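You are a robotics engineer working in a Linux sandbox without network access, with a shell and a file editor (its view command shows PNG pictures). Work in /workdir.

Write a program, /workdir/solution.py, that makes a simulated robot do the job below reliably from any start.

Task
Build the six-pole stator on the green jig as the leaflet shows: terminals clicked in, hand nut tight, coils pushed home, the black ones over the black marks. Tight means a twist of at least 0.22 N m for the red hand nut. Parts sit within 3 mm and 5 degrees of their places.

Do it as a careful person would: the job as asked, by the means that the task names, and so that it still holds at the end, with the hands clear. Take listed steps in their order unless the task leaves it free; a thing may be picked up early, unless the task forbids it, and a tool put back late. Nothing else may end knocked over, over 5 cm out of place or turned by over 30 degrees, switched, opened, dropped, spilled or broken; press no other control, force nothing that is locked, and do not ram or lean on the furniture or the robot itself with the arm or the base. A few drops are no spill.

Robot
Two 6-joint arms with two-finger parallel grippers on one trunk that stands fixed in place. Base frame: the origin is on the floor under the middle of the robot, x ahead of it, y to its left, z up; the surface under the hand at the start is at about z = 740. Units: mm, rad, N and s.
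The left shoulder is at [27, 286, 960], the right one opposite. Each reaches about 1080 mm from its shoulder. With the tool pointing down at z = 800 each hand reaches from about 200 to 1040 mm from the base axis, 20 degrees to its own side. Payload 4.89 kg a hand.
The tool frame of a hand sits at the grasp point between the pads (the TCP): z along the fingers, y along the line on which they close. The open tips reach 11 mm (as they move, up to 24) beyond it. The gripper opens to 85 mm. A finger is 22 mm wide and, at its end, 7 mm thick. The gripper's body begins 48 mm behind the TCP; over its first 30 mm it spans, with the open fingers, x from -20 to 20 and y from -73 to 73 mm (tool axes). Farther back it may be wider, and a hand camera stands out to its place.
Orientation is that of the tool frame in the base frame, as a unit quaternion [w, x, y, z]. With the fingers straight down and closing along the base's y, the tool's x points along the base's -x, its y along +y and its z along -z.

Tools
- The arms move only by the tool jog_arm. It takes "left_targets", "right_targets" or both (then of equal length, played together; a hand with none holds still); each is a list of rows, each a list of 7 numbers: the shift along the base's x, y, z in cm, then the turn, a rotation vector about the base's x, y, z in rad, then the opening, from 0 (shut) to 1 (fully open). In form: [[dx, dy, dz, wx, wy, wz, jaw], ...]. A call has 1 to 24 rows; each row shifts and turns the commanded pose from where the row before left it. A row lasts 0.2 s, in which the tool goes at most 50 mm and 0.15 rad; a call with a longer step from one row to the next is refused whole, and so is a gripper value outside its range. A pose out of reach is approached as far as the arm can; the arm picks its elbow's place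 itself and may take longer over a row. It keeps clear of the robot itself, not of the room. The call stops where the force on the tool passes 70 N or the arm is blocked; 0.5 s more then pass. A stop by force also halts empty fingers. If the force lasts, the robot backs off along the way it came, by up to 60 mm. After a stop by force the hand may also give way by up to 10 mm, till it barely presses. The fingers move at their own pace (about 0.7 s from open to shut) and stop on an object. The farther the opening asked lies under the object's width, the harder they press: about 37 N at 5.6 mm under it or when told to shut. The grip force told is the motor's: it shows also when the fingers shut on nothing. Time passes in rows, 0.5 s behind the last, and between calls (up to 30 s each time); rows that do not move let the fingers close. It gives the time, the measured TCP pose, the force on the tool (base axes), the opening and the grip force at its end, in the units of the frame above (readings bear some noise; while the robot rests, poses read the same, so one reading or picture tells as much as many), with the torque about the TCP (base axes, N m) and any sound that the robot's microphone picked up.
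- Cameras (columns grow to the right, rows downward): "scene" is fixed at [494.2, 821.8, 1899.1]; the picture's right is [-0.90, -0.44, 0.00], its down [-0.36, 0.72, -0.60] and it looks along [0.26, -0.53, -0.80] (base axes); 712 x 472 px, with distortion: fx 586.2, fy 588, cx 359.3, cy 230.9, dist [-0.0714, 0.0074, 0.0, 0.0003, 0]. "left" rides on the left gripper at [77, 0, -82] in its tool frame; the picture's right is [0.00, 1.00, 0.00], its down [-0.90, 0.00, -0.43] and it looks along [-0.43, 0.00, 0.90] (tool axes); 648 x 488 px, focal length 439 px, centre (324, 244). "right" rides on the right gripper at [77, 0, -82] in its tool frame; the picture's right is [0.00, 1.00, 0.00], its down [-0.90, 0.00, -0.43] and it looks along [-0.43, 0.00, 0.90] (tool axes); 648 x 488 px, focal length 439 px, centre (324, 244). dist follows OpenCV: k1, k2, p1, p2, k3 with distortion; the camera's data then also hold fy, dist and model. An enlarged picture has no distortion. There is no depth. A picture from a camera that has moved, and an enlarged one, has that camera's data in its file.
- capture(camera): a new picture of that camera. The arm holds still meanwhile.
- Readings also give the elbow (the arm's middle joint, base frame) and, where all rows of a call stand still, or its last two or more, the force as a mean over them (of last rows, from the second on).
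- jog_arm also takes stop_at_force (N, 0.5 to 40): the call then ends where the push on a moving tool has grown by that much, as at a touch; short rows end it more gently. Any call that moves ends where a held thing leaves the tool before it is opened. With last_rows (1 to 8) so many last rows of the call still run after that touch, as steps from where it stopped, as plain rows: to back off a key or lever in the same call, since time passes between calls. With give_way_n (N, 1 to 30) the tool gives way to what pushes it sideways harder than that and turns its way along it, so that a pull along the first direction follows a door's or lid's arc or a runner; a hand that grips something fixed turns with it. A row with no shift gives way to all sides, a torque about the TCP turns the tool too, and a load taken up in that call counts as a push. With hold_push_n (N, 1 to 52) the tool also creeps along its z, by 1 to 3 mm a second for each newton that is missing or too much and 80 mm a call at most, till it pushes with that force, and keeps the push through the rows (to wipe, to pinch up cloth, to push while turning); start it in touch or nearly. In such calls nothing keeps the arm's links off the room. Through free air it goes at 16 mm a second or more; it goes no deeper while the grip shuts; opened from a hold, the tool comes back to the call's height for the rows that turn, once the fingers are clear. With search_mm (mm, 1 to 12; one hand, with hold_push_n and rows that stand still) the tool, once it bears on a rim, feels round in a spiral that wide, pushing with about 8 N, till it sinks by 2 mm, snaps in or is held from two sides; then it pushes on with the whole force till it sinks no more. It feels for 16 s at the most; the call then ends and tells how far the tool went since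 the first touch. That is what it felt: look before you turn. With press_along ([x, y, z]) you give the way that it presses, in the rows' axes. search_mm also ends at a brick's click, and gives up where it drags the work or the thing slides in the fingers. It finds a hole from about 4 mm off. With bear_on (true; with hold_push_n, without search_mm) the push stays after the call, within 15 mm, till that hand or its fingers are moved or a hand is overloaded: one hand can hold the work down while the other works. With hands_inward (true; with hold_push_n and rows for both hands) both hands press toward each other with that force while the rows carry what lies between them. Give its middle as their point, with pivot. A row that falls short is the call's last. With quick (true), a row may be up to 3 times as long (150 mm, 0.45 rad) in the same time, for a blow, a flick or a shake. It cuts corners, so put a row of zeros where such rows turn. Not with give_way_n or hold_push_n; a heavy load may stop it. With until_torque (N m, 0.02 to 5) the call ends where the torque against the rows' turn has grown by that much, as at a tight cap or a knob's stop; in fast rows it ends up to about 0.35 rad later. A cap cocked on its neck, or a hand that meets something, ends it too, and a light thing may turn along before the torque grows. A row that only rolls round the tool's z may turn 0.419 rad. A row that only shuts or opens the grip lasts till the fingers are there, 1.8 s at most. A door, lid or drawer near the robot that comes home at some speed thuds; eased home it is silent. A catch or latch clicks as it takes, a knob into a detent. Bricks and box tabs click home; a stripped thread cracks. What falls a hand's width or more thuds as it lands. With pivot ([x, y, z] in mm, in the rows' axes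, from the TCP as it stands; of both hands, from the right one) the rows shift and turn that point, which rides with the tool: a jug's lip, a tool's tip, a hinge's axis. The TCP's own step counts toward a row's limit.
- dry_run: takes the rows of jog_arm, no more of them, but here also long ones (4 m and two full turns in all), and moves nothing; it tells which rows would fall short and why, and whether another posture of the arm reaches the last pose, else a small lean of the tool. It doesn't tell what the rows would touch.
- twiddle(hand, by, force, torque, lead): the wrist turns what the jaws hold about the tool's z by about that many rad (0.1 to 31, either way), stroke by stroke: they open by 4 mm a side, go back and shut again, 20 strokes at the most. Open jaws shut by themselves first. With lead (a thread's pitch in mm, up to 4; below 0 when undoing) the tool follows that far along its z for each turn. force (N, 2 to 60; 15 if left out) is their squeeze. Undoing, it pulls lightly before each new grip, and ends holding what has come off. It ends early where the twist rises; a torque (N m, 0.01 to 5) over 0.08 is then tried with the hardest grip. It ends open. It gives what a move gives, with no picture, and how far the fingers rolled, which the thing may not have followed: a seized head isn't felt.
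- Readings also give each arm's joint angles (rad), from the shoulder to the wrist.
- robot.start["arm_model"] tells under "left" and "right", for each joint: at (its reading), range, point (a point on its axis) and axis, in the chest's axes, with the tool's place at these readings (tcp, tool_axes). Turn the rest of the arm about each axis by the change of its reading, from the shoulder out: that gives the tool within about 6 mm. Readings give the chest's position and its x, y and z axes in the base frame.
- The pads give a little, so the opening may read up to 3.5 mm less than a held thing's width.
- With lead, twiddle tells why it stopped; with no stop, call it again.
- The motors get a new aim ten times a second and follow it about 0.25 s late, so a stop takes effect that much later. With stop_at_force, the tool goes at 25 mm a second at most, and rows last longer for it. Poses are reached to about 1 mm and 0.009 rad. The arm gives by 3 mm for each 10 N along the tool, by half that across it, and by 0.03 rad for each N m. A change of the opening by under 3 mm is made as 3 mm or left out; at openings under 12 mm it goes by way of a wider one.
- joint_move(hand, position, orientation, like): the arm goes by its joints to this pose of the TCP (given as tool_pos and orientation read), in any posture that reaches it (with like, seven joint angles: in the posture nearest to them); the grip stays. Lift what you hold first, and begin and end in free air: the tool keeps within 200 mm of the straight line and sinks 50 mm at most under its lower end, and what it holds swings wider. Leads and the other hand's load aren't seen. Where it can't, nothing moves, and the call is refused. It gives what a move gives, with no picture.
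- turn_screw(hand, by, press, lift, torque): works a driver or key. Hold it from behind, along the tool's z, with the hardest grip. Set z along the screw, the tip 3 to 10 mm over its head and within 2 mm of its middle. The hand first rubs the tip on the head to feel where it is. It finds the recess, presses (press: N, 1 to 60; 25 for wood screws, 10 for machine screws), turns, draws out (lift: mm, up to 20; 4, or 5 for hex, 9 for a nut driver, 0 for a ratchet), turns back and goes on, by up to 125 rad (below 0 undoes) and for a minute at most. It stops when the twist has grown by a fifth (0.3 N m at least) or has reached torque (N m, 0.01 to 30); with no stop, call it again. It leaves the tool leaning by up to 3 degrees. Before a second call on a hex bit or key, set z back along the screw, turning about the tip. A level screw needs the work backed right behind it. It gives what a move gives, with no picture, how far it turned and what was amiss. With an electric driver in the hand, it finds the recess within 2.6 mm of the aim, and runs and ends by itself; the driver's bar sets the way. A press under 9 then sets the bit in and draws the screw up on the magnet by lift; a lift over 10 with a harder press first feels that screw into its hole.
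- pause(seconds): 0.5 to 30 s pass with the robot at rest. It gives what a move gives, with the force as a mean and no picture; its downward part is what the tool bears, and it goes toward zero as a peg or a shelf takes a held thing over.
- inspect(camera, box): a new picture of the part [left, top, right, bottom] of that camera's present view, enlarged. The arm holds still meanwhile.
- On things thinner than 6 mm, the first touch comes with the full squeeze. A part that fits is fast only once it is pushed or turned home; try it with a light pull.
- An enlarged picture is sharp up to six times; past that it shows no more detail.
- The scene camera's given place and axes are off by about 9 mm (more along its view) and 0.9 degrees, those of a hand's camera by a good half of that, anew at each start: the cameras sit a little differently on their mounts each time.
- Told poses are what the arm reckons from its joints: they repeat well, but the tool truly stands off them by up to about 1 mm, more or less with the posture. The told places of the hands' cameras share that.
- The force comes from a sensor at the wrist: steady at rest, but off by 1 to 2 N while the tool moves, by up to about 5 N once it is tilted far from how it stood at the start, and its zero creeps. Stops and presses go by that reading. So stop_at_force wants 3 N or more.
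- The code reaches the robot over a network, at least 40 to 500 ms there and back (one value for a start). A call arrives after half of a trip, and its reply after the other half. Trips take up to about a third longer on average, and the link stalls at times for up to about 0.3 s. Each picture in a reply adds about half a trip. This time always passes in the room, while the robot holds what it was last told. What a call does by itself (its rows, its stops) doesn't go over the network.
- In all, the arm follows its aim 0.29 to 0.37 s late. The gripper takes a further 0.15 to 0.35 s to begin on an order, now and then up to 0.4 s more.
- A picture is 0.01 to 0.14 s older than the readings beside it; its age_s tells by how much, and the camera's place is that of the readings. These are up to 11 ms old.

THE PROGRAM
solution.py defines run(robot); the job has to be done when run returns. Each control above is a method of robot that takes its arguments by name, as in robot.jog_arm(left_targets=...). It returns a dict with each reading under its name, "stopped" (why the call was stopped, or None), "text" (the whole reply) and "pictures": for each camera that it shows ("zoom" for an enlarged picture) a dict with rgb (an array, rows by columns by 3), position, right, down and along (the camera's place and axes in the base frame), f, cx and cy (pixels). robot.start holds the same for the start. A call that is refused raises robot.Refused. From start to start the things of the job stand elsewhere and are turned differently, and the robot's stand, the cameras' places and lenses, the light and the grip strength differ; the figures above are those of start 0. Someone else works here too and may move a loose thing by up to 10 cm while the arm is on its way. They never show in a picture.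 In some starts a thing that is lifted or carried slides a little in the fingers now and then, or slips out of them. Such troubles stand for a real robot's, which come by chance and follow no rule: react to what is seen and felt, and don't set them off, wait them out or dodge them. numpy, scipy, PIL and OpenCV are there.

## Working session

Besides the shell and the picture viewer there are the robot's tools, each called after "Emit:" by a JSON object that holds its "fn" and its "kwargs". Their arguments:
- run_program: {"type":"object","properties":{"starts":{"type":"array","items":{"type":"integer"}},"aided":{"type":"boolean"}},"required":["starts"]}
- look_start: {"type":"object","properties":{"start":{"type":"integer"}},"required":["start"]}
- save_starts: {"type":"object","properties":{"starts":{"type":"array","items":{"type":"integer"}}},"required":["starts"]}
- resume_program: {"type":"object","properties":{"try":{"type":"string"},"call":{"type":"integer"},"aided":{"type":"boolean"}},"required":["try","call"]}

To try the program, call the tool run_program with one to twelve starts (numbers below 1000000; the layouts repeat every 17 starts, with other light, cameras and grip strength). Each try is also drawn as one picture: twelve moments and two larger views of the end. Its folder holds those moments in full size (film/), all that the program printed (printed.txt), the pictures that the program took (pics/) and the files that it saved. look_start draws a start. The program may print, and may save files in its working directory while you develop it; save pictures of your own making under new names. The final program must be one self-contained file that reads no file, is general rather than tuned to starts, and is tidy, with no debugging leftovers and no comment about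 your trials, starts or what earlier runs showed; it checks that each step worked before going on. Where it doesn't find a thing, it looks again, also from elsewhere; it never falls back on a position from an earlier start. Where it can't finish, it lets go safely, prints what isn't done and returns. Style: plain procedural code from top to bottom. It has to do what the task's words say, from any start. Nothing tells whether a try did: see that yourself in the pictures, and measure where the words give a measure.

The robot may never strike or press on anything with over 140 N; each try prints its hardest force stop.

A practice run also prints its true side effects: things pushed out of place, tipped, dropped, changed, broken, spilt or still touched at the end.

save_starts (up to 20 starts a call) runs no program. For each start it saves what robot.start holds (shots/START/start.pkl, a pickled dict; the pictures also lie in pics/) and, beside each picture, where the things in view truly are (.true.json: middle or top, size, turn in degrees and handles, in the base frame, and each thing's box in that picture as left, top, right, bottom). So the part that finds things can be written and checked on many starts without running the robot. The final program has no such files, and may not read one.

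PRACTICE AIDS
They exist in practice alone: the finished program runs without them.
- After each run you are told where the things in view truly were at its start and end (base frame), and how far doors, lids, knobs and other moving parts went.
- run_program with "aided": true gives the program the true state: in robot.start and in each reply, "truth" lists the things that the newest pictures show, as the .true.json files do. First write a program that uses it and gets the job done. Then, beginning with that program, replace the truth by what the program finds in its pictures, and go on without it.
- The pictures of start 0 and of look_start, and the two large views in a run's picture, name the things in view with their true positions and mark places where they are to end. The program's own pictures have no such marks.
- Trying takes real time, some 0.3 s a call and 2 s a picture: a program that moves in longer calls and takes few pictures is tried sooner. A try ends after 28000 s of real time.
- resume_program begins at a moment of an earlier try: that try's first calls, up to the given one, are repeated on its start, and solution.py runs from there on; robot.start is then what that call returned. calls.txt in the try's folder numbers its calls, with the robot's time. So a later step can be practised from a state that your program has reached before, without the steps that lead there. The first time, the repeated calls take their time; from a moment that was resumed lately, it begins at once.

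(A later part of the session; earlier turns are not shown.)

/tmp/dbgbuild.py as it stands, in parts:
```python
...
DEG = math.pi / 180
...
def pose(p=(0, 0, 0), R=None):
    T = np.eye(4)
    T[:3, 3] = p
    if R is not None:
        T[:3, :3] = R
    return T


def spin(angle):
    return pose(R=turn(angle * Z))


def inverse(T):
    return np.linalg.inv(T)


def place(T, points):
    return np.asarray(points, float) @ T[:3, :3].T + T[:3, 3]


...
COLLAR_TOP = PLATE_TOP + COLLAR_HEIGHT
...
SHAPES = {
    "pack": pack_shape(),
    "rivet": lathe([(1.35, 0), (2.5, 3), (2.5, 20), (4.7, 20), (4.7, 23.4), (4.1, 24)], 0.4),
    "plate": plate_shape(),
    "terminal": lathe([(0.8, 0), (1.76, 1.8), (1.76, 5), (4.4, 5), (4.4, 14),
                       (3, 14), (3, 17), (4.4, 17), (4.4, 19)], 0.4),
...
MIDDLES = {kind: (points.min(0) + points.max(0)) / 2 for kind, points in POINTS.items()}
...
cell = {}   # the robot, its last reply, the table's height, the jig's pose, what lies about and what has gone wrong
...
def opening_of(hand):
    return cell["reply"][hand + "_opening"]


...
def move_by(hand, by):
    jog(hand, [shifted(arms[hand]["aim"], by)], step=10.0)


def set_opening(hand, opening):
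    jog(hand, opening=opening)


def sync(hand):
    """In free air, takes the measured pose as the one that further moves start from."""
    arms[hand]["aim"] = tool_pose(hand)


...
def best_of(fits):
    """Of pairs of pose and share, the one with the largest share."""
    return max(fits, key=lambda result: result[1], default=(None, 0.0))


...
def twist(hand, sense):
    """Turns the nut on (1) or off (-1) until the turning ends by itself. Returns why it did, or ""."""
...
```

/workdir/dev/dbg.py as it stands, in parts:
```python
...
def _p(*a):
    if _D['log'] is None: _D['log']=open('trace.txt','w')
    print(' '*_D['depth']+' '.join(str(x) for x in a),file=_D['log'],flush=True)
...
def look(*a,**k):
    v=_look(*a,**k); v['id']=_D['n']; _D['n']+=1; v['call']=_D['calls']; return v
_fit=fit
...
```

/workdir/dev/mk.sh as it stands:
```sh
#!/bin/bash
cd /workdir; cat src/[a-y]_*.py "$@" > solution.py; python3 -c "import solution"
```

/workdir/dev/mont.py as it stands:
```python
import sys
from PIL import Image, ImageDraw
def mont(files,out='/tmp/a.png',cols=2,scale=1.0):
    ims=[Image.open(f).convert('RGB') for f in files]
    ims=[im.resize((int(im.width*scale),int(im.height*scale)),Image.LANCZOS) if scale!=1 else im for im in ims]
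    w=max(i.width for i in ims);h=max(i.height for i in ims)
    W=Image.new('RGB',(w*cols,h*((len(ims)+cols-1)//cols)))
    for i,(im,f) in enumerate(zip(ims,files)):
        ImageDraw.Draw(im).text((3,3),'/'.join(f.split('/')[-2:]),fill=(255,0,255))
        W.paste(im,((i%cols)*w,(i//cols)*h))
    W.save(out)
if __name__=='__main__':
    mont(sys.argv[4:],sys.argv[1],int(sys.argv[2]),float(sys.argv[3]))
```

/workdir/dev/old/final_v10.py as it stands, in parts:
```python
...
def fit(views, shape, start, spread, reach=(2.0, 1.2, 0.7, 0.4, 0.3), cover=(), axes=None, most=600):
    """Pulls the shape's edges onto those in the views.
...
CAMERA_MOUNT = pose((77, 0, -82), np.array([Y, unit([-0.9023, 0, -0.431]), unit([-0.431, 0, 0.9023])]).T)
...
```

```bash
cd /workdir && cat > solution.py <<'E'
import math
def run(robot):
    def nut():
        r = robot.capture(camera="left")
        t = r.get("truth", [])
        t = t["things"] if isinstance(t, dict) else t
        return [(x["centre"], x["yaw"]) for x in t if "nut" in x["name"]]
    print("before", robot.start["left_wrist_torque"], nut())
    r = robot.jog_arm(left_targets=[[0, 0, 0, 0, 0, 0, 0.0]] * 6)
    print("grip", r["left_opening"], r["left_gripper_force"], r["left_wrist_torque"], nut())
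    for k in range(26):
        r = robot.jog_arm(left_targets=[[0, 0, 0, 0, 0, -0.012, 0.0]] + [[0, 0, 0, 0, 0, 0, 0.0]] * 3)
        print(round(math.degrees((k + 1) * 0.012), 1), r["left_wrist_torque"][2], r["left_opening"], nut()[0][1] if k % 2 else "")
        if abs(r["left_wrist_torque"][2]) > 0.55:
            break
E
```

```text
(no output)
```

Emit:
{"fn": "resume_program", "kwargs": {"try": "050_start113", "call": 447, "aided": true}}

```text
start 113: the program crashed; ended at 1314 s after 6 calls; force stops 0; side effects: st nut is still touched; picture: runs/051_start113/film.png
truly, at the start (base frame, mm): lamination pack middle [690.0, 385.0, 756.0], turned -78.0 degrees; lamination pack middle [720.0, 530.0, 756.0], turned -110.0 degrees; lamination pack middle [840.0, 445.0, 756.0], turned -82.0 degrees; copper rivet middle [604.0, 390.0, 752.0], turned -93.0 degrees; copper rivet middle [915.0, 122.0, 752.0], turned -93.0 degrees; copper rivet middle [917.0, 81.0, 752.0], turned 152.0 degrees; copper coil middle [757.0, 71.0, 754.0], turned -173.0 degrees; copper coil middle [886.0, -86.0, 754.0], turned -47.0 degrees; black coil middle [654.0, 21.0, 754.0], turned -101.0 degrees; copper coil middle [589.0, 200.0, 754.0], turned -120.0 degrees; copper coil middle [803.0, 350.0, 754.0], turned -47.0 degrees; black coil middle [639.0, -104.0, 754.0], turned 90.0 degrees; terminal plate middle [755.0, -160.0, 757.0], turned -75.0 degrees; clamp collar middle [768.0, -82.0, 750.0], turned 91.0 degrees; brass terminal middle [721.0, -36.0, 744.0], turned 30.0 degrees; brass terminal middle [818.0, -94.0, 744.0], turned -173.0 degrees
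truly, at the end (base frame, mm): lamination pack middle [720.0, 200.0, 787.0], turned -90.0 degrees; lamination pack middle [720.0, 200.0, 791.0], turned -90.0 degrees; lamination pack middle [720.0, 200.0, 782.0], turned -90.0 degrees; copper rivet middle [709.0, 182.0, 786.0], turned -68.0 degrees; copper rivet middle [709.0, 219.0, 786.0], turned 143.0 degrees; copper coil middle [757.0, 71.0, 754.0], turned -173.0 degrees; copper coil middle [886.0, -86.0, 754.0], turned -47.0 degrees; black coil middle [654.0, 21.0, 754.0], turned -101.0 degrees; copper coil middle [589.0, 200.0, 754.0], turned -120.0 degrees; copper coil middle [803.0, 350.0, 754.0], turned -47.0 degrees; black coil middle [639.0, -104.0, 754.0], turned 90.0 degrees; terminal plate middle [719.0, 200.0, 797.0], turned -90.0 degrees; clamp collar middle [720.0, 200.0, 810.0], turned 116.0 degrees; brass terminal middle [730.0, 219.0, 804.0], turned -150.0 degrees; brass terminal middle [698.0, 200.0, 804.0], turned 164.0 degrees; red hand nut middle [720.0, 200.0, 830.0], turned 38.0 degrees
before [-0.11, 0.01, -0.03] []
grip 32.0 38.5 [-0.3, 0.04, 0.05] []
0.7 0.06 32.0 
Traceback (most recent call last):
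  File "solution.py", line 13, in run
    print(round(math.degrees((k + 1) * 0.012), 1), r["left_wrist_torque"][2], r["left_opening"], nut()[0][1] if k % 2 else "")
                                                                                                 ~~~~~^^^
IndexError: list index out of range
```

```bash
cd /workdir && cat > solution.py <<'E'
import math
def run(robot):
    r = robot.jog_arm(left_targets=[[0, 0, 0, 0, 0, 0, 0.0]] * 6)
    print("grip", robot.start["left_wrist_torque"], r["left_opening"], r["left_gripper_force"], r["left_wrist_torque"])
    out = []
    for k in range(30):
        r = robot.jog_arm(left_targets=[[0, 0, 0, 0, 0, -0.012, 0.0]] + [[0, 0, 0, 0, 0, 0, 0.0]] * 3)
        out.append((round(math.degrees((k + 1) * 0.012), 1), r["left_wrist_torque"][2]))
        if abs(r["left_wrist_torque"][2]) > 0.45:
            break
    print(out)
    robot.jog_arm(left_targets=[[0, 0, 0, 0, 0, 0, 0.6]] * 6)
E
```

```text
(no output)
```

Emit:
{"fn": "resume_program", "kwargs": {"try": "050_start113", "call": 447, "aided": true}}

```text
start 113: the program ran to its end; ended at 1364 s after 32 calls; force stops 0; side effects: none; picture: runs/052_start113/film.png
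truly, at the start (base frame, mm): lamination pack middle [690.0, 385.0, 756.0], turned -78.0 degrees; lamination pack middle [720.0, 530.0, 756.0], turned -110.0 degrees; lamination pack middle [840.0, 445.0, 756.0], turned -82.0 degrees; copper rivet middle [604.0, 390.0, 752.0], turned -93.0 degrees; copper rivet middle [915.0, 122.0, 752.0], turned -93.0 degrees; copper rivet middle [917.0, 81.0, 752.0], turned 152.0 degrees; copper coil middle [757.0, 71.0, 754.0], turned -173.0 degrees; copper coil middle [886.0, -86.0, 754.0], turned -47.0 degrees; black coil middle [654.0, 21.0, 754.0], turned -101.0 degrees; copper coil middle [589.0, 200.0, 754.0], turned -120.0 degrees; copper coil middle [803.0, 350.0, 754.0], turned -47.0 degrees; black coil middle [639.0, -104.0, 754.0], turned 90.0 degrees; terminal plate middle [755.0, -160.0, 757.0], turned -75.0 degrees; clamp collar middle [768.0, -82.0, 750.0], turned 91.0 degrees; brass terminal middle [721.0, -36.0, 744.0], turned 30.0 degrees; brass terminal middle [818.0, -94.0, 744.0], turned -173.0 degrees
truly, at the end (base frame, mm): lamination pack middle [720.0, 200.0, 787.0], turned -90.0 degrees; lamination pack middle [720.0, 200.0, 791.0], turned -90.0 degrees; lamination pack middle [720.0, 200.0, 782.0], turned -90.0 degrees; copper rivet middle [741.0, 200.0, 786.0], turned -78.0 degrees; copper rivet middle [709.0, 219.0, 786.0], turned 143.0 degrees; copper coil middle [757.0, 71.0, 754.0], turned -173.0 degrees; copper coil middle [886.0, -86.0, 754.0], turned -47.0 degrees; black coil middle [654.0, 21.0, 754.0], turned -101.0 degrees; copper coil middle [589.0, 200.0, 754.0], turned -120.0 degrees; copper coil middle [803.0, 350.0, 754.0], turned -47.0 degrees; black coil middle [639.0,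 -104.0, 754.0], turned 90.0 degrees; terminal plate middle [719.0, 200.0, 797.0], turned -91.0 degrees; clamp collar middle [719.0, 200.0, 810.0], turned 111.0 degrees; brass terminal middle [730.0, 219.0, 804.0], turned -151.0 degrees; brass terminal middle [698.0, 200.0, 804.0], turned 163.0 degrees; brass terminal middle [730.0, 181.0, 804.0], turned -166.0 degrees
grip [-0.11, 0.01, -0.03] 32.0 37.3 [-0.49, 0.09, 0.04]
[(0.7, 0.17), (1.4, 0.02), (2.1, 0.04), (2.8, 0.24), (3.4, 0.19), (4.1, 0.19), (4.8, 0.23), (5.5, 0.21), (6.2, 0.06), (6.9, 0.22), (7.6, 0.07), (8.3, 0.27), (8.9, 0.22), (9.6, 0.12), (10.3, 0.05), (11.0, 0.09), (11.7, 0.14), (12.4, 0.29), (13.1, 0.14), (13.8, 0.32), (14.4, 0.28), (15.1, 0.35), (15.8, 0.41), (16.5, 0.31), (17.2, 0.38), (17.9, 0.33), (18.6, 0.32), (19.3, 0.29), (19.9, 0.37), (20.6, 0.37)]
```

```bash
cd /workdir && cat > solution.py <<'E'
import math
import numpy as np
def run(robot):
    def nut():
        r = robot.inspect(camera="left", box=[270, 230, 378, 311])
        t = r.get("truth", [])
        t = t["things"] if isinstance(t, dict) else t
        return {x["name"][-6:]: (x["yaw"], x["centre"][2]) for x in t if "nut" in x["name"] or "collar" in x["name"]}
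    print("before", nut())
    r = robot.jog_arm(left_targets=[[0, 0, 0, 0, 0, 0, 0.0]] * 6)
    print("grip", robot.start["left_wrist_torque"], r["left_opening"], r["left_gripper_force"], r["left_wrist_torque"], nut())
    for k in range(30):
        r = robot.jog_arm(left_targets=[[0, 0, 0, 0, 0, -0.035, 0.0]] + [[0, 0, 0, 0, 0, 0, 0.0]] * 2)
        M = [r["left_wrist_torque"][2]] + [robot.jog_arm(left_targets=[[0, 0, 0, 0, 0, 0, 0.0]])["left_wrist_torque"][2] for _ in range(4)]
        heard = [l for l in r["text"].split("\n") if "heard" in l]
        print(round(math.degrees((k + 1) * 0.035), 1), M, round(np.mean(M), 2), r["left_opening"], nut(), heard)
        if heard:
            break
    robot.jog_arm(left_targets=[[0, 0, 0, 0, 0, 0, 0.6]] * 6)
    print("after", nut())
E
```

```text
(no output)
```

Emit:
{"fn": "resume_program", "kwargs": {"try": "050_start113", "call": 447, "aided": true}}

```text
start 113: the program ran to its end; ended at 1497 s after 185 calls; force stops 0; side effects: none; picture: runs/053_start113/film.png
truly, at the start (base frame, mm): lamination pack middle [690.0, 385.0, 756.0], turned -78.0 degrees; lamination pack middle [720.0, 530.0, 756.0], turned -110.0 degrees; lamination pack middle [840.0, 445.0, 756.0], turned -82.0 degrees; copper rivet middle [604.0, 390.0, 752.0], turned -93.0 degrees; copper rivet middle [915.0, 122.0, 752.0], turned -93.0 degrees; copper rivet middle [917.0, 81.0, 752.0], turned 152.0 degrees; copper coil middle [757.0, 71.0, 754.0], turned -173.0 degrees; copper coil middle [886.0, -86.0, 754.0], turned -47.0 degrees; black coil middle [654.0, 21.0, 754.0], turned -101.0 degrees; copper coil middle [589.0, 200.0, 754.0], turned -120.0 degrees; copper coil middle [803.0, 350.0, 754.0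], turned -47.0 degrees; black coil middle [639.0, -104.0, 754.0], turned 90.0 degrees; terminal plate middle [755.0, -160.0, 757.0], turned -75.0 degrees; clamp collar middle [768.0, -82.0, 750.0], turned 91.0 degrees; brass terminal middle [721.0, -36.0, 744.0], turned 30.0 degrees; brass terminal middle [818.0, -94.0, 744.0], turned -173.0 degrees
truly, at the end (base frame, mm): lamination pack middle [720.0, 200.0, 787.0], turned -90.0 degrees; lamination pack middle [720.0, 200.0, 791.0], turned -90.0 degrees; lamination pack middle [720.0, 200.0, 782.0], turned -90.0 degrees; copper rivet middle [741.0, 200.0, 786.0], turned -78.0 degrees; copper rivet middle [709.0, 219.0, 786.0], turned 143.0 degrees; copper coil middle [757.0, 71.0, 754.0], turned -173.0 degrees; copper coil middle [886.0, -86.0, 754.0], turned -47.0 degrees; black coil middle [654.0, 21.0, 754.0], turned -101.0 degrees; copper coil middle [589.0, 200.0, 754.0], turned -120.0 degrees; copper coil middle [803.0, 350.0, 754.0], turned -47.0 degrees; black coil middle [639.0, -104.0, 754.0], turned 90.0 degrees; terminal plate middle [719.0, 200.0, 797.0], turned -91.0 degrees; clamp collar middle [720.0, 200.0, 810.0], turned 113.0 degrees; brass terminal middle [730.0, 219.0, 804.0], turned -151.0 degrees; brass terminal middle [698.0, 200.0, 804.0], turned 163.0 degrees; brass terminal middle [730.0, 181.0, 804.0], turned -166.0 degrees
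before {'collar': (117.0, 810.0)}
grip [-0.11, 0.01, -0.03] 32.0 38.5 [-0.3, 0.04, 0.05] {'collar': (117.0, 810.0)}
2.0 [0.23, 0.16, 0.15, 0.15, 0.1] 0.16 32.0 {'collar': (116.0, 810.0)} []
4.0 [0.27, 0.12, 0.07, -0.05, -0.09] 0.06 32.0 {'collar': (116.0, 810.0)} []
6.0 [0.22, 0.14, -0.01, -0.06, 0.15] 0.09 32.0 {'collar': (115.0, 810.0)} []
8.0 [0.15, 0.2, -0.03, 0.18, -0.02] 0.1 32.0 {'collar': (115.0, 810.0)} []
10.0 [0.15, 0.19, -0.03, 0.22, 0.11] 0.13 32.0 {'collar': (115.0, 810.0)} []
12.0 [0.31, 0.0, 0.04, 0.18, -0.02] 0.1 32.0 {'collar': (114.0, 810.0)} []
14.0 [0.36, 0.13, 0.18, 0.05, -0.01] 0.14 32.0 {'collar': (114.0, 810.0)} []
16.0 [0.43, 0.22, 0.25, 0.1, 0.1] 0.22 32.0 {'collar': (114.0, 810.0)} []
18.0 [0.37, 0.22, 0.17, 0.19, 0.12] 0.21 32.0 {'collar': (114.0, 810.0)} []
20.1 [0.4, 0.24, 0.21, 0.12, 0.15] 0.22 32.0 {'collar': (114.0, 810.0)} []
22.1 [0.46, 0.31, 0.18, 0.17, 0.15] 0.25 32.0 {'collar': (113.0, 810.0)} []
24.1 [0.49, 0.36, 0.25, 0.24, 0.09] 0.29 32.0 {'collar': (113.0, 810.0)} []
26.1 [0.43, 0.41, 0.21, 0.19, 0.18] 0.28 32.0 {'collar': (113.0, 810.0)} []
28.1 [0.52, 0.46, 0.24, 0.29, 0.32] 0.37 32.0 {'collar': (113.0, 810.0)} []
30.1 [0.67, 0.4, 0.4, 0.28, 0.23] 0.4 32.5 {'collar': (113.0, 810.0)} []
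32.1 [0.69, 0.54, 0.4, 0.36, 0.23] 0.44 32.5 {'collar': (113.0, 810.0)} []
34.1 [0.67, 0.53, 0.4, 0.31, 0.31] 0.44 32.5 {'collar': (113.0, 810.0)} []
36.1 [0.74, 0.61, 0.39, 0.4, 0.39] 0.51 32.5 {'collar': (113.0, 810.0)} []
38.1 [0.83, 0.58, 0.56, 0.55, 0.49] 0.6 32.5 {'collar': (113.0, 810.0)} []
40.1 [0.81, 0.6, 0.51, 0.41, 0.48] 0.56 32.5 {'collar': (113.0, 810.0)} []
42.1 [0.85, 0.69, 0.6, 0.52, 0.49] 0.63 32.5 {'collar': (113.0, 810.0)} []
44.1 [0.84, 0.71, 0.55, 0.57, 0.57] 0.65 32.5 {'collar': (113.0, 810.0)} []
46.1 [0.93, 0.67, 0.62, 0.51, 0.6] 0.67 32.5 {'collar': (113.0, 810.0)} []
48.1 [0.93, 0.72, 0.62, 0.59, 0.42] 0.66 32.8 {'collar': (113.0, 810.0)} []
50.1 [1.02, 0.75, 0.52, 0.52, 0.5] 0.66 32.8 {'collar': (113.0, 810.0)} []
52.1 [1.11, 0.77, 0.59, 0.43, 0.48] 0.68 33.3 {'collar': (113.0, 810.0)} []
54.1 [1.15, 0.73, 0.52, 0.54, 0.56] 0.7 33.3 {'collar': (113.0, 810.0)} []
56.1 [1.04, 0.64, 0.52, 0.45, 0.45] 0.62 33.5 {'collar': (113.0, 810.0)} []
58.2 [0.91, 0.68, 0.54, 0.49, 0.43] 0.61 34.1 {'collar': (113.0, 810.0)} []
60.2 [0.78, 0.49, 0.42, 0.42, 0.42] 0.51 34.1 {'collar': (113.0, 810.0)} []
after {'collar': (113.0, 810.0)}
```

```bash
cd /workdir && ls runs/053_start113/pics/*zoom.png | wc -l; f=($(ls runs/053_start113/pics/*zoom.png | sort -V)); python3 dev/mont.py /tmp/a.png 4 0.6 ${f[0]} ${f[1]} ${f[4]} ${f[7]} ${f[10]} ${f[16]} ${f[22]} ${f[32]}; grep -n "nut" src/b_parts.py src/g_plan.py
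```

```text
33
src/b_parts.py:44:def nut_shape(radius=18.5, flute_at=21.4, flute=6.4):
src/b_parts.py:97:    "nut": nut_shape(),
src/b_parts.py:110:    "nut": [(Z, 60), (-Z, 60), (Y, 360)],
src/g_plan.py:72:    "nut": (grips("build shift", 14 * Z, 35.4, [heading(30 * DEG)], [0], [0], [4, 1])
src/g_plan.py:83:              "nut": spins(60), "black coil": HALF_TURNS, "copper coil": HALF_TURNS}
src/g_plan.py:86:SET_DOWN = {"pack": [Z], "rivet": [RIVET_UP], "plate": [Z], "terminal": [X], "collar": [Z, X], "nut": [Z, Y, -Z],
```

View /tmp/a.png

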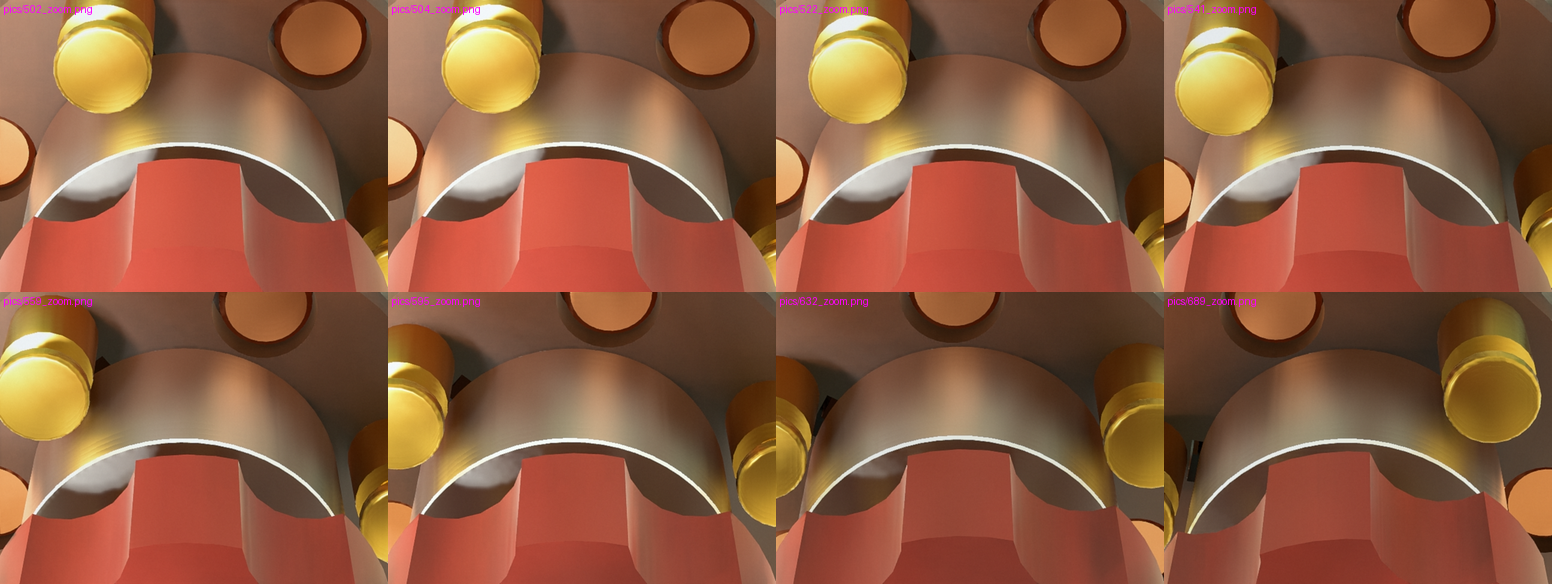

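```bash
cd /workdir && cat dev/res.sh; ls dev; sed -n 40,56p src/b_parts.py; sed -n 66,80p src/g_plan.py
```

```text
#!/bin/bash
# res.sh RUN STEP [UNTIL] [extra.py...]: solution.py that resumes before that step; prints the call number
cd /workdir; python3 - "$@" <<'P'
import sys,pickle,base64
b=open(f'runs/{sys.argv[1]}/st/{int(sys.argv[2]):02d}.pkl','rb').read()
open('/tmp/res.py','w').write(f"\nimport base64\nRESUME=base64.b64decode('{base64.b64encode(b).decode()}')\nUNTIL={sys.argv[3] if len(sys.argv)>3 else 99}\n")
print('call',pickle.loads(b)['calls'])
P
dev/mk.sh dev/dbg.py /tmp/res.py "${@:4}"
addwall.py
base.py
cmp_held.py
col.py
col2.py
collect.py
dbg.py
drop.py
drop2.py
dropstat.py
e1.py
e2.py
e3.py
edit2.py
endpics.py
hard
heldstat.py
lg.py
m_he.py
m_he2.py
m_jig.py
m_leaf.py
m_parts.py
m_rack.py
meas.py
mk.sh
mont.py
nutcheck.py
old
pickstat.py
poses
res.sh
sum.py
t_ex.py
t_find.py
t_flip.py
t_held.py
t_held2.py
t_jig.py
t_jig2.py
t_low.py
t_moved.py
t_n2.py
t_nudge.py
t_pl.py
t_plan.py
t_rests.py
t_samples.py
t_stray.py
t_stray2.py
t_survey.py
t_wall.py
t_wall2.py
tr.sh
unscrew.py
x_bias.py
x_jam.py
x_key.py
x_off.py
x_probe.py
x_reach.py
    holes = [keyed_bore()] + [circle(5.2, at) for at in RIVET_HOLES] + [circle(2.0, at) for at in TERMINAL_HOLES]
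    return prism(circle(27.5), 0, PLATE_HEIGHT, holes, 0.7)


def nut_shape(radius=18.5, flute_at=21.4, flute=6.4):
    lobe = 30 * DEG - math.acos((radius ** 2 + flute_at ** 2 - flute ** 2) / (2 * radius * flute_at))
    half = math.acos((flute ** 2 + flute_at ** 2 - radius ** 2) / (2 * flute * flute_at))
    sector = [radius * heading(a) for a in np.linspace(-lobe, lobe, 5)]
    sector += [flute_at * heading(30 * DEG) - flute * heading(30 * DEG + a) for a in np.linspace(half, -half, 9)[1:-1]]
    return joined(prism(sixfold(np.array(sector)[:, :2]), 7, NUT_HEIGHT, [circle(4.35)], 0.7),
                  prism(circle(10.0), 0, 7, [circle(3.6)], 0.7))


def coil_shape():
    """The window runs along x; the flanges' long sides stand along z."""
    flange, winding, window = rounded(13.45, 14.5, 2.0), rounded(12.4, 13.6, 4.7), [rectangle(-7.35, 7.35, -8.45, 8.45)]
    core = dict(edges=skin([(winding, -8.4), (winding, 8.4)], (1, -1), 0.7), slabs=[slab(winding, -8.4, 8.4)])
                 + grips("shift", 12 * Z, 8.8, [Y], SIDEWAYS, [0, 8, -8, 14, -14], [3.6, 2.4])
                 + grips("shift", 9.5 * Z, 19.0, [Z, -Z], (0, 15, 30), [0, 7.5, -7.5], [3.0, 2.0], 1.5)
                 + corner_grips([7 * Z, 12 * Z, 17 * Z], 8.8, Y, X, 3.5, 1.0)
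                 + corner_grips([9.5 * Z], 19.0, Z, X, 3.5, 2.0)),
    "collar": (grips("build shift", 14 * Z, 32.0, [Y], SLIGHT, [0], [4, 1])
               + grips("shift", 10 * Z, 32.0, [Y], ALL_ROUND, [0, 8, -8], [4, 1], 0.5)),
    "nut": (grips("build shift", 14 * Z, 35.4, [heading(30 * DEG)], [0], [0], [4, 1])
            + grips("shift", 14 * Z, 35.4, [heading(30 * DEG)], ALL_ROUND, [0, 5, -5], [5, 2], 0.5)
            + grips("shift", 14 * Z, 37.0, [X], ALL_ROUND, [0, 5, -5], [5, 2], 0.5)
            + grips("shift", 14 * Z, 14.0, [Z, -Z], (0, 15, 30, 45), [0, 5, -5], [-11.5], 1.5)),
    "black coil": COIL_GRIPS,
    "copper coil": COIL_GRIPS,
}

# The turns that leave a part as it was.
```

```bash
cd /workdir && cat > dev/x_nut.py <<'E'

def nut_angle(hand):
    seat = cell["jig"] @ pose(COLLAR_TOP * Z)
    move_by(hand, 30 * Z); sync(hand)
    view = look(hand, place(seat, MIDDLES["nut"]), 34)
    T, share = best_of(_fit([view], SHAPES["nut"], seat @ spin(a * DEG), (0.5, 0.5, 1.0, 0.005, 0.005, 0.1), (1.0, 0.6, 0.4, 0.3)) for a in range(0, 60, 4))
    sync(hand); move_by(hand, -30 * Z); sync(hand)
    R = inverse(seat) @ T
    return round(math.degrees(math.atan2(R[1, 0], R[0, 0])) % 60, 1), round(R[2, 3], 2), round(share, 2)

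def screw_on(step, hold):
    hand = hold["hand"]
    global NUT_TORQUE
    for NUT_TORQUE in TORQUES:
        why = twist(hand, 1)
        r = cell["reply"]
        print(NUT_TORQUE, [l for l in r["text"].split("\n") if not l.startswith(("time_s", "left", "right", "chest"))], nut_angle(hand))
    raise SystemExit
TORQUES = (0.3, 0.45, 0.6, 0.8, 1.0, 1.3, 1.7, 2.2)
E
dev/res.sh 050_start113 11 12 dev/x_nut.py; sed -n 80,130p dev/dbg.py | cut -c1-200
```

```text
call 405
        if not cell['built']:
            for p in cell['parts']: _p('known',_s(p))
        return _do(step)
    globals()['do_step']=do_step
    _add=globals()['add_fixture']
    def add_fixture(shape,T):
        n=[k for k in('JIG','LEAFLET','RACK','PEDESTAL','WALL') if globals()[k] is shape][0]; _D.setdefault('fix',[]).append((n,T)); _p('fixture',n,_ps(T)); _add(shape,T)
    globals()['add_fixture']=add_fixture
    if 'RESUME' in globals():
        st=_pk.loads(RESUME)
        def _set_up(robot):
            cell.update(robot=robot,reply=robot.start,parts=st['parts'],fixtures=[],built=st['built'],table=st['table'],jig=st['jig'],snapped=False,lead=None,failed=[],record=[])
            arms.update(st['arms']); _D['calls']=st['calls']
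            for n,T in st['fix']: add_fixture(globals()[n],T)
            if 'pictures' not in robot.start or 'left' not in robot.start['pictures']: robot.start['pictures']={h:robot.capture(camera=h)['pictures'][h] for h in HANDS}
            cell['reply']=robot.pause(seconds=0.5)
        _steps=steps
        globals().update(set_up=_set_up,locate_jig=lambda:True,survey=lambda:None,steps=lambda:_steps()[:globals().get('UNTIL',99)])
    _run(robot)
_strays_in=strays_in
def strays_in(pairs,kind):
    keep=lambda v:{k:v[k] for k in('rgb','f','centre','hand','tool','T','id')}
    _os.makedirs('stray',exist_ok=True)
    _pk.dump(dict(kind=kind,views=[keep(v) for v,_ in pairs],before=[keep(v) for _,v in pairs],jig=cell['jig'],table=cell['table'],built=cell['built'],parts=cell['parts'],fix=_D.get('fix'),arms=arms),
    r=_strays_in(pairs,kind); _p('strays',pairs[0][0]['id'],[(place(T,MIDDLES[kind])-cell['jig'][:3,3]).round() for T in r]); return r
_plan=plan
def plan(part,step):
    r=_plan(part,step)
    if math.dist(middle_of(part)[:2],cell['jig'][:2,3])<120 or r[0] not in('build','shift'):
        _os.makedirs('pl',exist_ok=True); _p('! plan',_s(part),'rel',(middle_of(part)-cell['jig'][:3,3]).round(),r[0],f"pl/{_D['calls']:04d}.pkl")
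        _pk.dump(dict(part=part,jig=cell['jig'],table=cell['table'],built=cell['built'],parts=[p for p in cell['parts'] if p is not part],fix=_D.get('fix'),arms=arms,failed=cell['failed']),open(f"pl/{
    return r
_held_pose=held_pose
def held_pose(view,kind,G):
    r=_held_pose(view,kind,G); _os.makedirs('held',exist_ok=True)
    if r[1]<0.85 or view['id']%4==0:
        _pk.dump(dict(view={k:view[k] for k in('rgb','f','centre','hand','tool','T','id')},kind=kind,G=G,opening=opening_of(view['hand']),jig=cell['jig'],table=cell['table'],built=cell['built']),open(
    _p(f"held v{view['id']} {kind} {r[1]:.2f} slid",(inverse(view['tool'])@r[0]@G)[:3,3].round(1),(turn_of((inverse(view['tool'])@r[0]@G)[:3,:3])/DEG).round(1))
    return r
```

Emit:
{"fn": "resume_program", "kwargs": {"try": "050_start113", "call": 405, "aided": true}}

```text
start 113: the program ran to its end; ended at 1471 s after 81 calls; force stops 0; side effects: none; picture: runs/054_start113/film.png
truly, at the start (base frame, mm): lamination pack middle [690.0, 385.0, 756.0], turned -78.0 degrees; lamination pack middle [720.0, 530.0, 756.0], turned -110.0 degrees; lamination pack middle [840.0, 445.0, 756.0], turned -82.0 degrees; copper rivet middle [604.0, 390.0, 752.0], turned -93.0 degrees; copper rivet middle [915.0, 122.0, 752.0], turned -93.0 degrees; copper rivet middle [917.0, 81.0, 752.0], turned 152.0 degrees; copper coil middle [757.0, 71.0, 754.0], turned -173.0 degrees; copper coil middle [886.0, -86.0, 754.0], turned -47.0 degrees; black coil middle [654.0, 21.0, 754.0], turned -101.0 degrees; copper coil middle [589.0, 200.0, 754.0], turned -120.0 degrees; copper coil middle [803.0, 350.0, 754.0], turned -47.0 degrees; black coil middle [639.0, -104.0, 754.0], turned 90.0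 degrees; terminal plate middle [755.0, -160.0, 757.0], turned -75.0 degrees; clamp collar middle [768.0, -82.0, 750.0], turned 91.0 degrees; brass terminal middle [721.0, -36.0, 744.0], turned 30.0 degrees; brass terminal middle [818.0, -94.0, 744.0], turned -173.0 degrees
truly, at the end (base frame, mm): lamination pack middle [720.0, 200.0, 787.0], turned -90.0 degrees; lamination pack middle [720.0, 200.0, 791.0], turned -90.0 degrees; lamination pack middle [720.0, 200.0, 782.0], turned -90.0 degrees; copper rivet middle [709.0, 182.0, 786.0], turned -67.0 degrees; copper rivet middle [741.0, 200.0, 786.0], turned -77.0 degrees; copper coil middle [757.0, 71.0, 754.0], turned -173.0 degrees; copper coil middle [886.0, -86.0, 754.0], turned -47.0 degrees; black coil middle [654.0, 21.0, 754.0], turned -101.0 degrees; copper coil middle [589.0, 200.0, 754.0], turned -120.0 degrees; copper coil middle [803.0, 350.0, 754.0], turned -47.0 degrees; black coil middle [639.0, -104.0, 754.0], turned 90.0 degrees; terminal plate middle [719.0, 200.0, 797.0], turned -90.0 degrees; clamp collar middle [720.0, 200.0, 810.0], turned 116.0 degrees; brass terminal middle [730.0, 219.0, 804.0], turned -150.0 degrees; brass terminal middle [698.0, 200.0, 804.0], turned 164.0 degrees; brass terminal middle [730.0, 182.0, 804.0], turned -165.0 degrees
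0.3 ['fingers rolled: 4.398', 'strokes: 4', 'stopped: the twist at the wrist rose to the torque asked for'] (6.6, np.float64(-0.33), np.float64(0.97))
0.45 ['fingers rolled: 0.122', 'strokes: 2', 'stopped: the twist at the wrist rose to the torque asked for'] (46.2, np.float64(-0.45), np.float64(0.96))
0.6 ['fingers rolled: 0.0', 'strokes: 2', 'stopped: the twist at the wrist rose to the torque asked for'] (40.8, np.float64(-0.35), np.float64(0.95))
0.8 ['fingers rolled: 0.0', 'strokes: 2', 'stopped: the twist at the wrist rose to the torque asked for'] (30.9, np.float64(-0.32), np.float64(0.96))
1.0 ['fingers rolled: 0.0', 'strokes: 2', 'stopped: the twist at the wrist rose to the torque asked for'] (24.6, np.float64(-0.39), np.float64(0.96))
1.3 ['fingers rolled: 6.283', 'strokes: 3', 'stopped: the grip shut on nothing'] (22.3, np.float64(-0.17), np.float64(0.97))
1.7 ['fingers rolled: 0.0', 'strokes: 0', 'stopped: the jaws are shut, and hold nothing'] (22.3, np.float64(-0.19), np.float64(0.97))
2.2 ['fingers rolled: 0.0', 'strokes: 0', 'stopped: the jaws are shut, and hold nothing'] (22.3, np.float64(-0.2), np.float64(0.98))
```

```bash
cd /workdir && for r in runs/04[4-8]_start*/ runs/050_start*/; do grep -B6 "> twist" $r/trace.txt | grep -o " g[0-9.]*" | tail -n 1; done | tr -d ' g' | sort -n | tr '\n' ' '; echo; grep -h "twiddle" runs/04[4-8]_start*/trace.txt runs/050_start*/trace.txt | grep -o "stop=.*" | sed 's/fingers rolled: [0-9.]*//' | sort | uniq -c; grep -h twiddle runs/054_start113/trace.txt | cut -c1-200
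```

```text
                                   19.8 20.5 20.8 22.3 24.2 24.4 25.1 26.0 26.9 27.2 27.9 28.3 30.6 37.2 41.8 
     53 stop=None  | strokes: 6
     47 stop=None  | strokes: 7
     47 stop=the twist at the wrist rose to the torque asked for  | strokes: 4 | stopped: the twist at the wrist rose to the torque asked for
      3 stop=the twist at the wrist rose to the torque asked for  | strokes: 5 | stopped: the twist at the wrist rose to the torque asked for
  #453 twiddle left {'hand': 'left', 'by': 31, 'lead': 1.25, 'torque': 0.3} pos[720.2, 200.3, 859.6] F[0.2, 0.5, -0.3] M[-0.09, 0.01, -0.03] open 48.1 g0.0 stop=None fingers rolled: 17.977 | strokes: 
  #454 twiddle left {'hand': 'left', 'by': 31, 'lead': 1.25, 'torque': 0.3} pos[720.5, 200.1, 857.4] F[-0.1, 0.5, -0.2] M[-0.09, -0.03, -0.04] open 48.1 g0.1 stop=None fingers rolled: 15.708 | strokes
  #455 twiddle left {'hand': 'left', 'by': 31, 'lead': 1.25, 'torque': 0.3} pos[720.5, 199.9, 856.9] F[-0.2, 0.3, -0.2] M[-0.06, -0.03, -0.03] open 48.1 g0.0 stop=the twist at the wrist rose to the to
  #459 twiddle left {'hand': 'left', 'by': 31, 'lead': 1.25, 'torque': 0.45} pos[720.5, 199.9, 856.9] F[-0.3, 0.4, 0.0] M[-0.07, -0.06, -0.01] open 48.1 g0.1 stop=the twist at the wrist rose to the to
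  #463 twiddle left {'hand': 'left', 'by': 31, 'lead': 1.25, 'torque': 0.6} pos[720.3, 199.6, 857.0] F[0.2, -0.2, -0.3] M[-0.01, 0.02, -0.03] open 48.1 g0.1 stop=the twist at the wrist rose to the tor
  #467 twiddle left {'hand': 'left', 'by': 31, 'lead': 1.25, 'torque': 0.8} pos[720.5, 199.2, 857.1] F[0.4, 0.6, -0.3] M[-0.11, 0.03, -0.02] open 48.4 g0.0 stop=the twist at the wrist rose to the torq
  #471 twiddle left {'hand': 'left', 'by': 31, 'lead': 1.25, 'torque': 1.0} pos[720.4, 199.2, 856.9] F[0.3, 0.3, -0.8] M[-0.08, 0.03, -0.04] open 48.4 g0.1 stop=the twist at the wrist rose to the torq
  #475 twiddle left {'hand': 'left', 'by': 31, 'lead': 1.25, 'torque': 1.3} pos[704.5, 179.7, 863.0] F[0.3, 0.3, -0.5] M[-0.05, 0.02, -0.02] open 0.0 g28.5 stop=the grip shut on nothing fingers rolled
  #479 twiddle left {'hand': 'left', 'by': 31, 'lead': 1.25, 'torque': 1.7} pos[704.3, 180.0, 863.8] F[0.4, 0.6, 0.1] M[-0.11, 0.04, -0.03] open 0.0 g28.4 stop=the jaws are shut, and hold nothing fing
  #483 twiddle left {'hand': 'left', 'by': 31, 'lead': 1.25, 'torque': 2.2} pos[704.2, 179.9, 863.7] F[0.5, 0.6, -0.9] M[-0.09, 0.06, -0.02] open 0.0 g27.8 stop=the jaws are shut, and hold nothing fin
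```

```bash
cd /workdir && for r in runs/04[4-8]_start*/ runs/050_start*/; do echo "$(grep -A25 '> pick_up <nut' $r/trace.txt | grep -o 'open 3[0-9.]* g[0-9.]*' | head -n 1 | sed 's/open \(.*\) g\(.*\)/\2 \1/') $(basename $r)"; done | sort -n | awk '{printf "%s/%s:%s  ", $1,$2,$3}'; echo
cat > /tmp/ang.py <<'E'
import sys,glob,json,math
sys.path.insert(0,'/workdir/dev/old')
import numpy as np
from PIL import Image
import final_v10 as S
from final_v10 import *
run=sys.argv[1]
fs=sorted(glob.glob(f'/workdir/runs/{run}/pics/*_zoom.png'),key=lambda f:int(f.split('/')[-1].split('_')[0]))
T=None
for k,f in enumerate(fs):
    j=json.load(open(f[:-3]+'json'))
    C=pose(j['position'],Rotation.from_matrix(np.array([j['right'],j['down'],j['along']]).T).as_matrix())
    tool=C@inverse(CAMERA_MOUNT)
    v=dict(rgb=np.array(Image.open(f).convert('RGB')),f=j['f'],centre=np.array([j['cx'],j['cy']])-.5,T=C,tool=tool,fingers=[],hand='left')
    yaw=math.degrees(math.atan2(tool[1,1],tool[0,1]))
    if T is None:
        starts=[pose((tool[0,3]+dx,tool[1,3]+dy,819.5+dz))@spin((yaw+30+a)*DEG) for a in (-4,0,4) for dx in(-1,1) for dy in(-1,1) for dz in (-1,1)]
        T,s=best_of(fit([v],SHAPES['nut'],P,(1.5,1.5,1.5,.005,.005,.05),(2,1,.6,.4,.3)) for P in starts)
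        G=inverse(tool)@T
    else:
        T,s=best_of(fit([v],SHAPES['nut'],tool@G@spin(a*DEG),(.3,.3,.1,.002,.002,.05),(1,.6,.4,.3)) for a in (-2,0,2,4))
        G=inverse(tool)@T
    n=math.degrees(math.atan2(T[1,0],T[0,0]))
    if k==0: y0,n0=yaw,n
    print(k,f"cmd {max(0,k-1)*2.005:.1f} tool {y0-yaw:.2f} nut {(n0-n+30)%360-30:.2f} share {s:.2f}")
E
python3 /tmp/ang.py 053_start113
```

```text
17.7/32.1:045_start87  17.8/32.0:044_start1033  18.3/31.9:046_start94  18.4/32.0:050_start115  18.8/32.0:044_start75  19.2/31.9:046_start91  19.6/32.0:050_start116  20.2/32.0:048_start101  20.5/31.8:045_start89  21.2/32.0:045_start86  21.7/32.0:046_start95  22.2/31.9:044_start74  22.3/32.0:050_start110  22.5/31.8:050_start111  22.8/32.0:046_start93  23.2/32.0:048_start105  23.6/32.0:050_start118  24.4/32.0:050_start112  24.5/32.0:046_start97  25.0/31.8:044_start77  25.0/31.9:046_start96  25.1/32.1:045_start88  25.3/32.0:046_start92  25.5/31.9:045_start82  25.6/31.9:045_start85  25.9/32.0:046_start90  26.3/32.0:046_start99  26.3/32.1:048_start107  26.4/31.8:048_start109  26.6/32.0:048_start104  26.9/31.8:046_start98  27.7/31.9:044_start71  27.8/32.0:045_start83  28.0/32.0:044_start76  29.8/31.9:044_start78  30.9/32.0:044_start1015  32.0/31.9:045_start84  32.6/31.8:048_start103  32.7/32.0:044_start1028  33.3/31.8:048_start106  36.7/32.0:050_start113  37.8/31.9:050_start117  39.6/31.9:045_start80  40.3/32.0:044_start79  40.8/32.0:048_start100  41.2/32.0:050_start114  41.5/31.8:048_start108  41.8/32.0:045_start81  42.5/31.9:050_start119  44.0/31.9:048_start102  047_start90/:  
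0 cmd 0.0 tool 0.00 nut 0.00 share 0.45
1 cmd 0.0 tool -0.01 nut -0.06 share 0.45
2 cmd 2.0 tool 1.93 nut 1.80 share 0.44
3 cmd 4.0 tool 3.83 nut 3.75 share 0.47
4 cmd 6.0 tool 5.71 nut 3.61 share 0.50
5 cmd 8.0 tool 7.76 nut 4.18 share 0.46
6 cmd 10.0 tool 9.74 nut 6.05 share 0.50
7 cmd 12.0 tool 11.87 nut 10.67 share 0.45
8 cmd 14.0 tool 13.84 nut 10.46 share 0.50
9 cmd 16.0 tool 15.81 nut 12.14 share 0.48
10 cmd 18.0 tool 17.76 nut 14.07 share 0.47
11 cmd 20.0 tool 19.87 nut 16.14 share 0.49
12 cmd 22.1 tool 21.77 nut 18.02 share 0.47
13 cmd 24.1 tool 23.57 nut 19.97 share 0.48
14 cmd 26.1 tool 25.69 nut 22.01 share 0.48
15 cmd 28.1 tool 27.76 nut 23.94 share 0.43
16 cmd 30.1 tool 29.63 nut 25.66 share 0.46
17 cmd 32.1 tool 31.62 nut 27.52 share 0.39
18 cmd 34.1 tool 33.52 nut 31.42 share 0.42
19 cmd 36.1 tool 35.38 nut 33.65 share 0.44
20 cmd 38.1 tool 37.38 nut 33.45 share 0.43
21 cmd 40.1 tool 39.29 nut 34.87 share 0.44
22 cmd 42.1 tool 41.55 nut 38.83 share 0.39
23 cmd 44.1 tool 43.20 nut 40.34 share 0.43
24 cmd 46.1 tool 45.32 nut 42.16 share 0.48
25 cmd 48.1 tool 47.44 nut 42.53 share 0.46
26 cmd 50.1 tool 49.30 nut 45.24 share 0.48
27 cmd 52.1 tool 51.40 nut 46.46 share 0.49
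28 cmd 54.1 tool 53.26 nut 47.89 share 0.47
29 cmd 56.1 tool 55.45 nut 48.50 share 0.52
30 cmd 58.1 tool 57.46 nut 48.69 share 0.49
31 cmd 60.1 tool 59.41 nut 51.25 share 0.49
32 cmd 62.2 tool 60.42 nut 51.55 share 0.49
```

```bash
cd /workdir && cat > dev/x_nut.py <<'E'

def nut_angle(hand):
    seat = cell["jig"] @ pose(COLLAR_TOP * Z)
    sync(hand); move_by(hand, 30 * Z); sync(hand)
    view = look(hand, place(seat, MIDDLES["nut"]), 34)
    T, share = best_of(_fit([view], SHAPES["nut"], seat @ spin(a * DEG), (0.5, 0.5, 1.0, 0.005, 0.005, 0.1), (1.0, 0.6, 0.4, 0.3)) for a in range(0, 60, 4))
    sync(hand); move_by(hand, -30 * Z); sync(hand)
    R = inverse(seat) @ T
    t = inverse(view["tool"]) @ T
    return round(math.degrees(math.atan2(R[1, 0], R[0, 0])) % 60, 1), round(math.degrees(math.atan2(t[1, 0], t[0, 0])) % 60, 1), round(float(share), 2)

def screw_on(step, hold):
    hand = hold["hand"]; robot = cell["robot"]
    def rows(*turns):
        r = robot.jog_arm(**{hand + "_targets": [[0, 0, 0, 0, 0, -w, 0.0] for w in turns]}); cell["reply"] = r
        if "heard" in r["text"]: print([l for l in r["text"].split("\n") if "heard" in l])
        return r[hand + "_wrist_torque"][2]
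    twist(hand, 1)
    a0 = nut_angle(hand)
    zero = cell["reply"][hand + "_wrist_torque"][2]
    rows(0); m = rows(0, 0); o0 = opening_of(hand)
    _p("NUT", "a0", a0, "zero", zero, "grip", cell["reply"][hand + "_gripper_force"], o0, m)
    for k in range(26):
        m1 = rows(2.5 * DEG); m2 = rows(*[0] * 12); m3 = rows(0)
        _p("NUT", (k + 1) * 2.5, m1, m2, m3, opening_of(hand), cell["reply"][hand + "_contact_force"])
        if opening_of(hand) > o0 + 1.7 or m1 > 1.1:
            break
    rows(-2.0 * DEG)
    sync(hand); set_opening(hand, 48.0)
    _p("NUT", "a1", nut_angle(hand))
    rows(0); rows(0, 0)
    for k in range(14):
        m1 = rows(-2.5 * DEG); m2 = rows(*[0] * 12)
        _p("NUT", -(k + 1) * 2.5, m1, m2, opening_of(hand))
    sync(hand); set_opening(hand, 48.0)
    _p("NUT", "a2", nut_angle(hand))
    move_by(hand, 30 * Z)
    raise SystemExit
E
dev/mk.sh dev/dbg.py dev/x_nut.py
```

```text
(no output)
```

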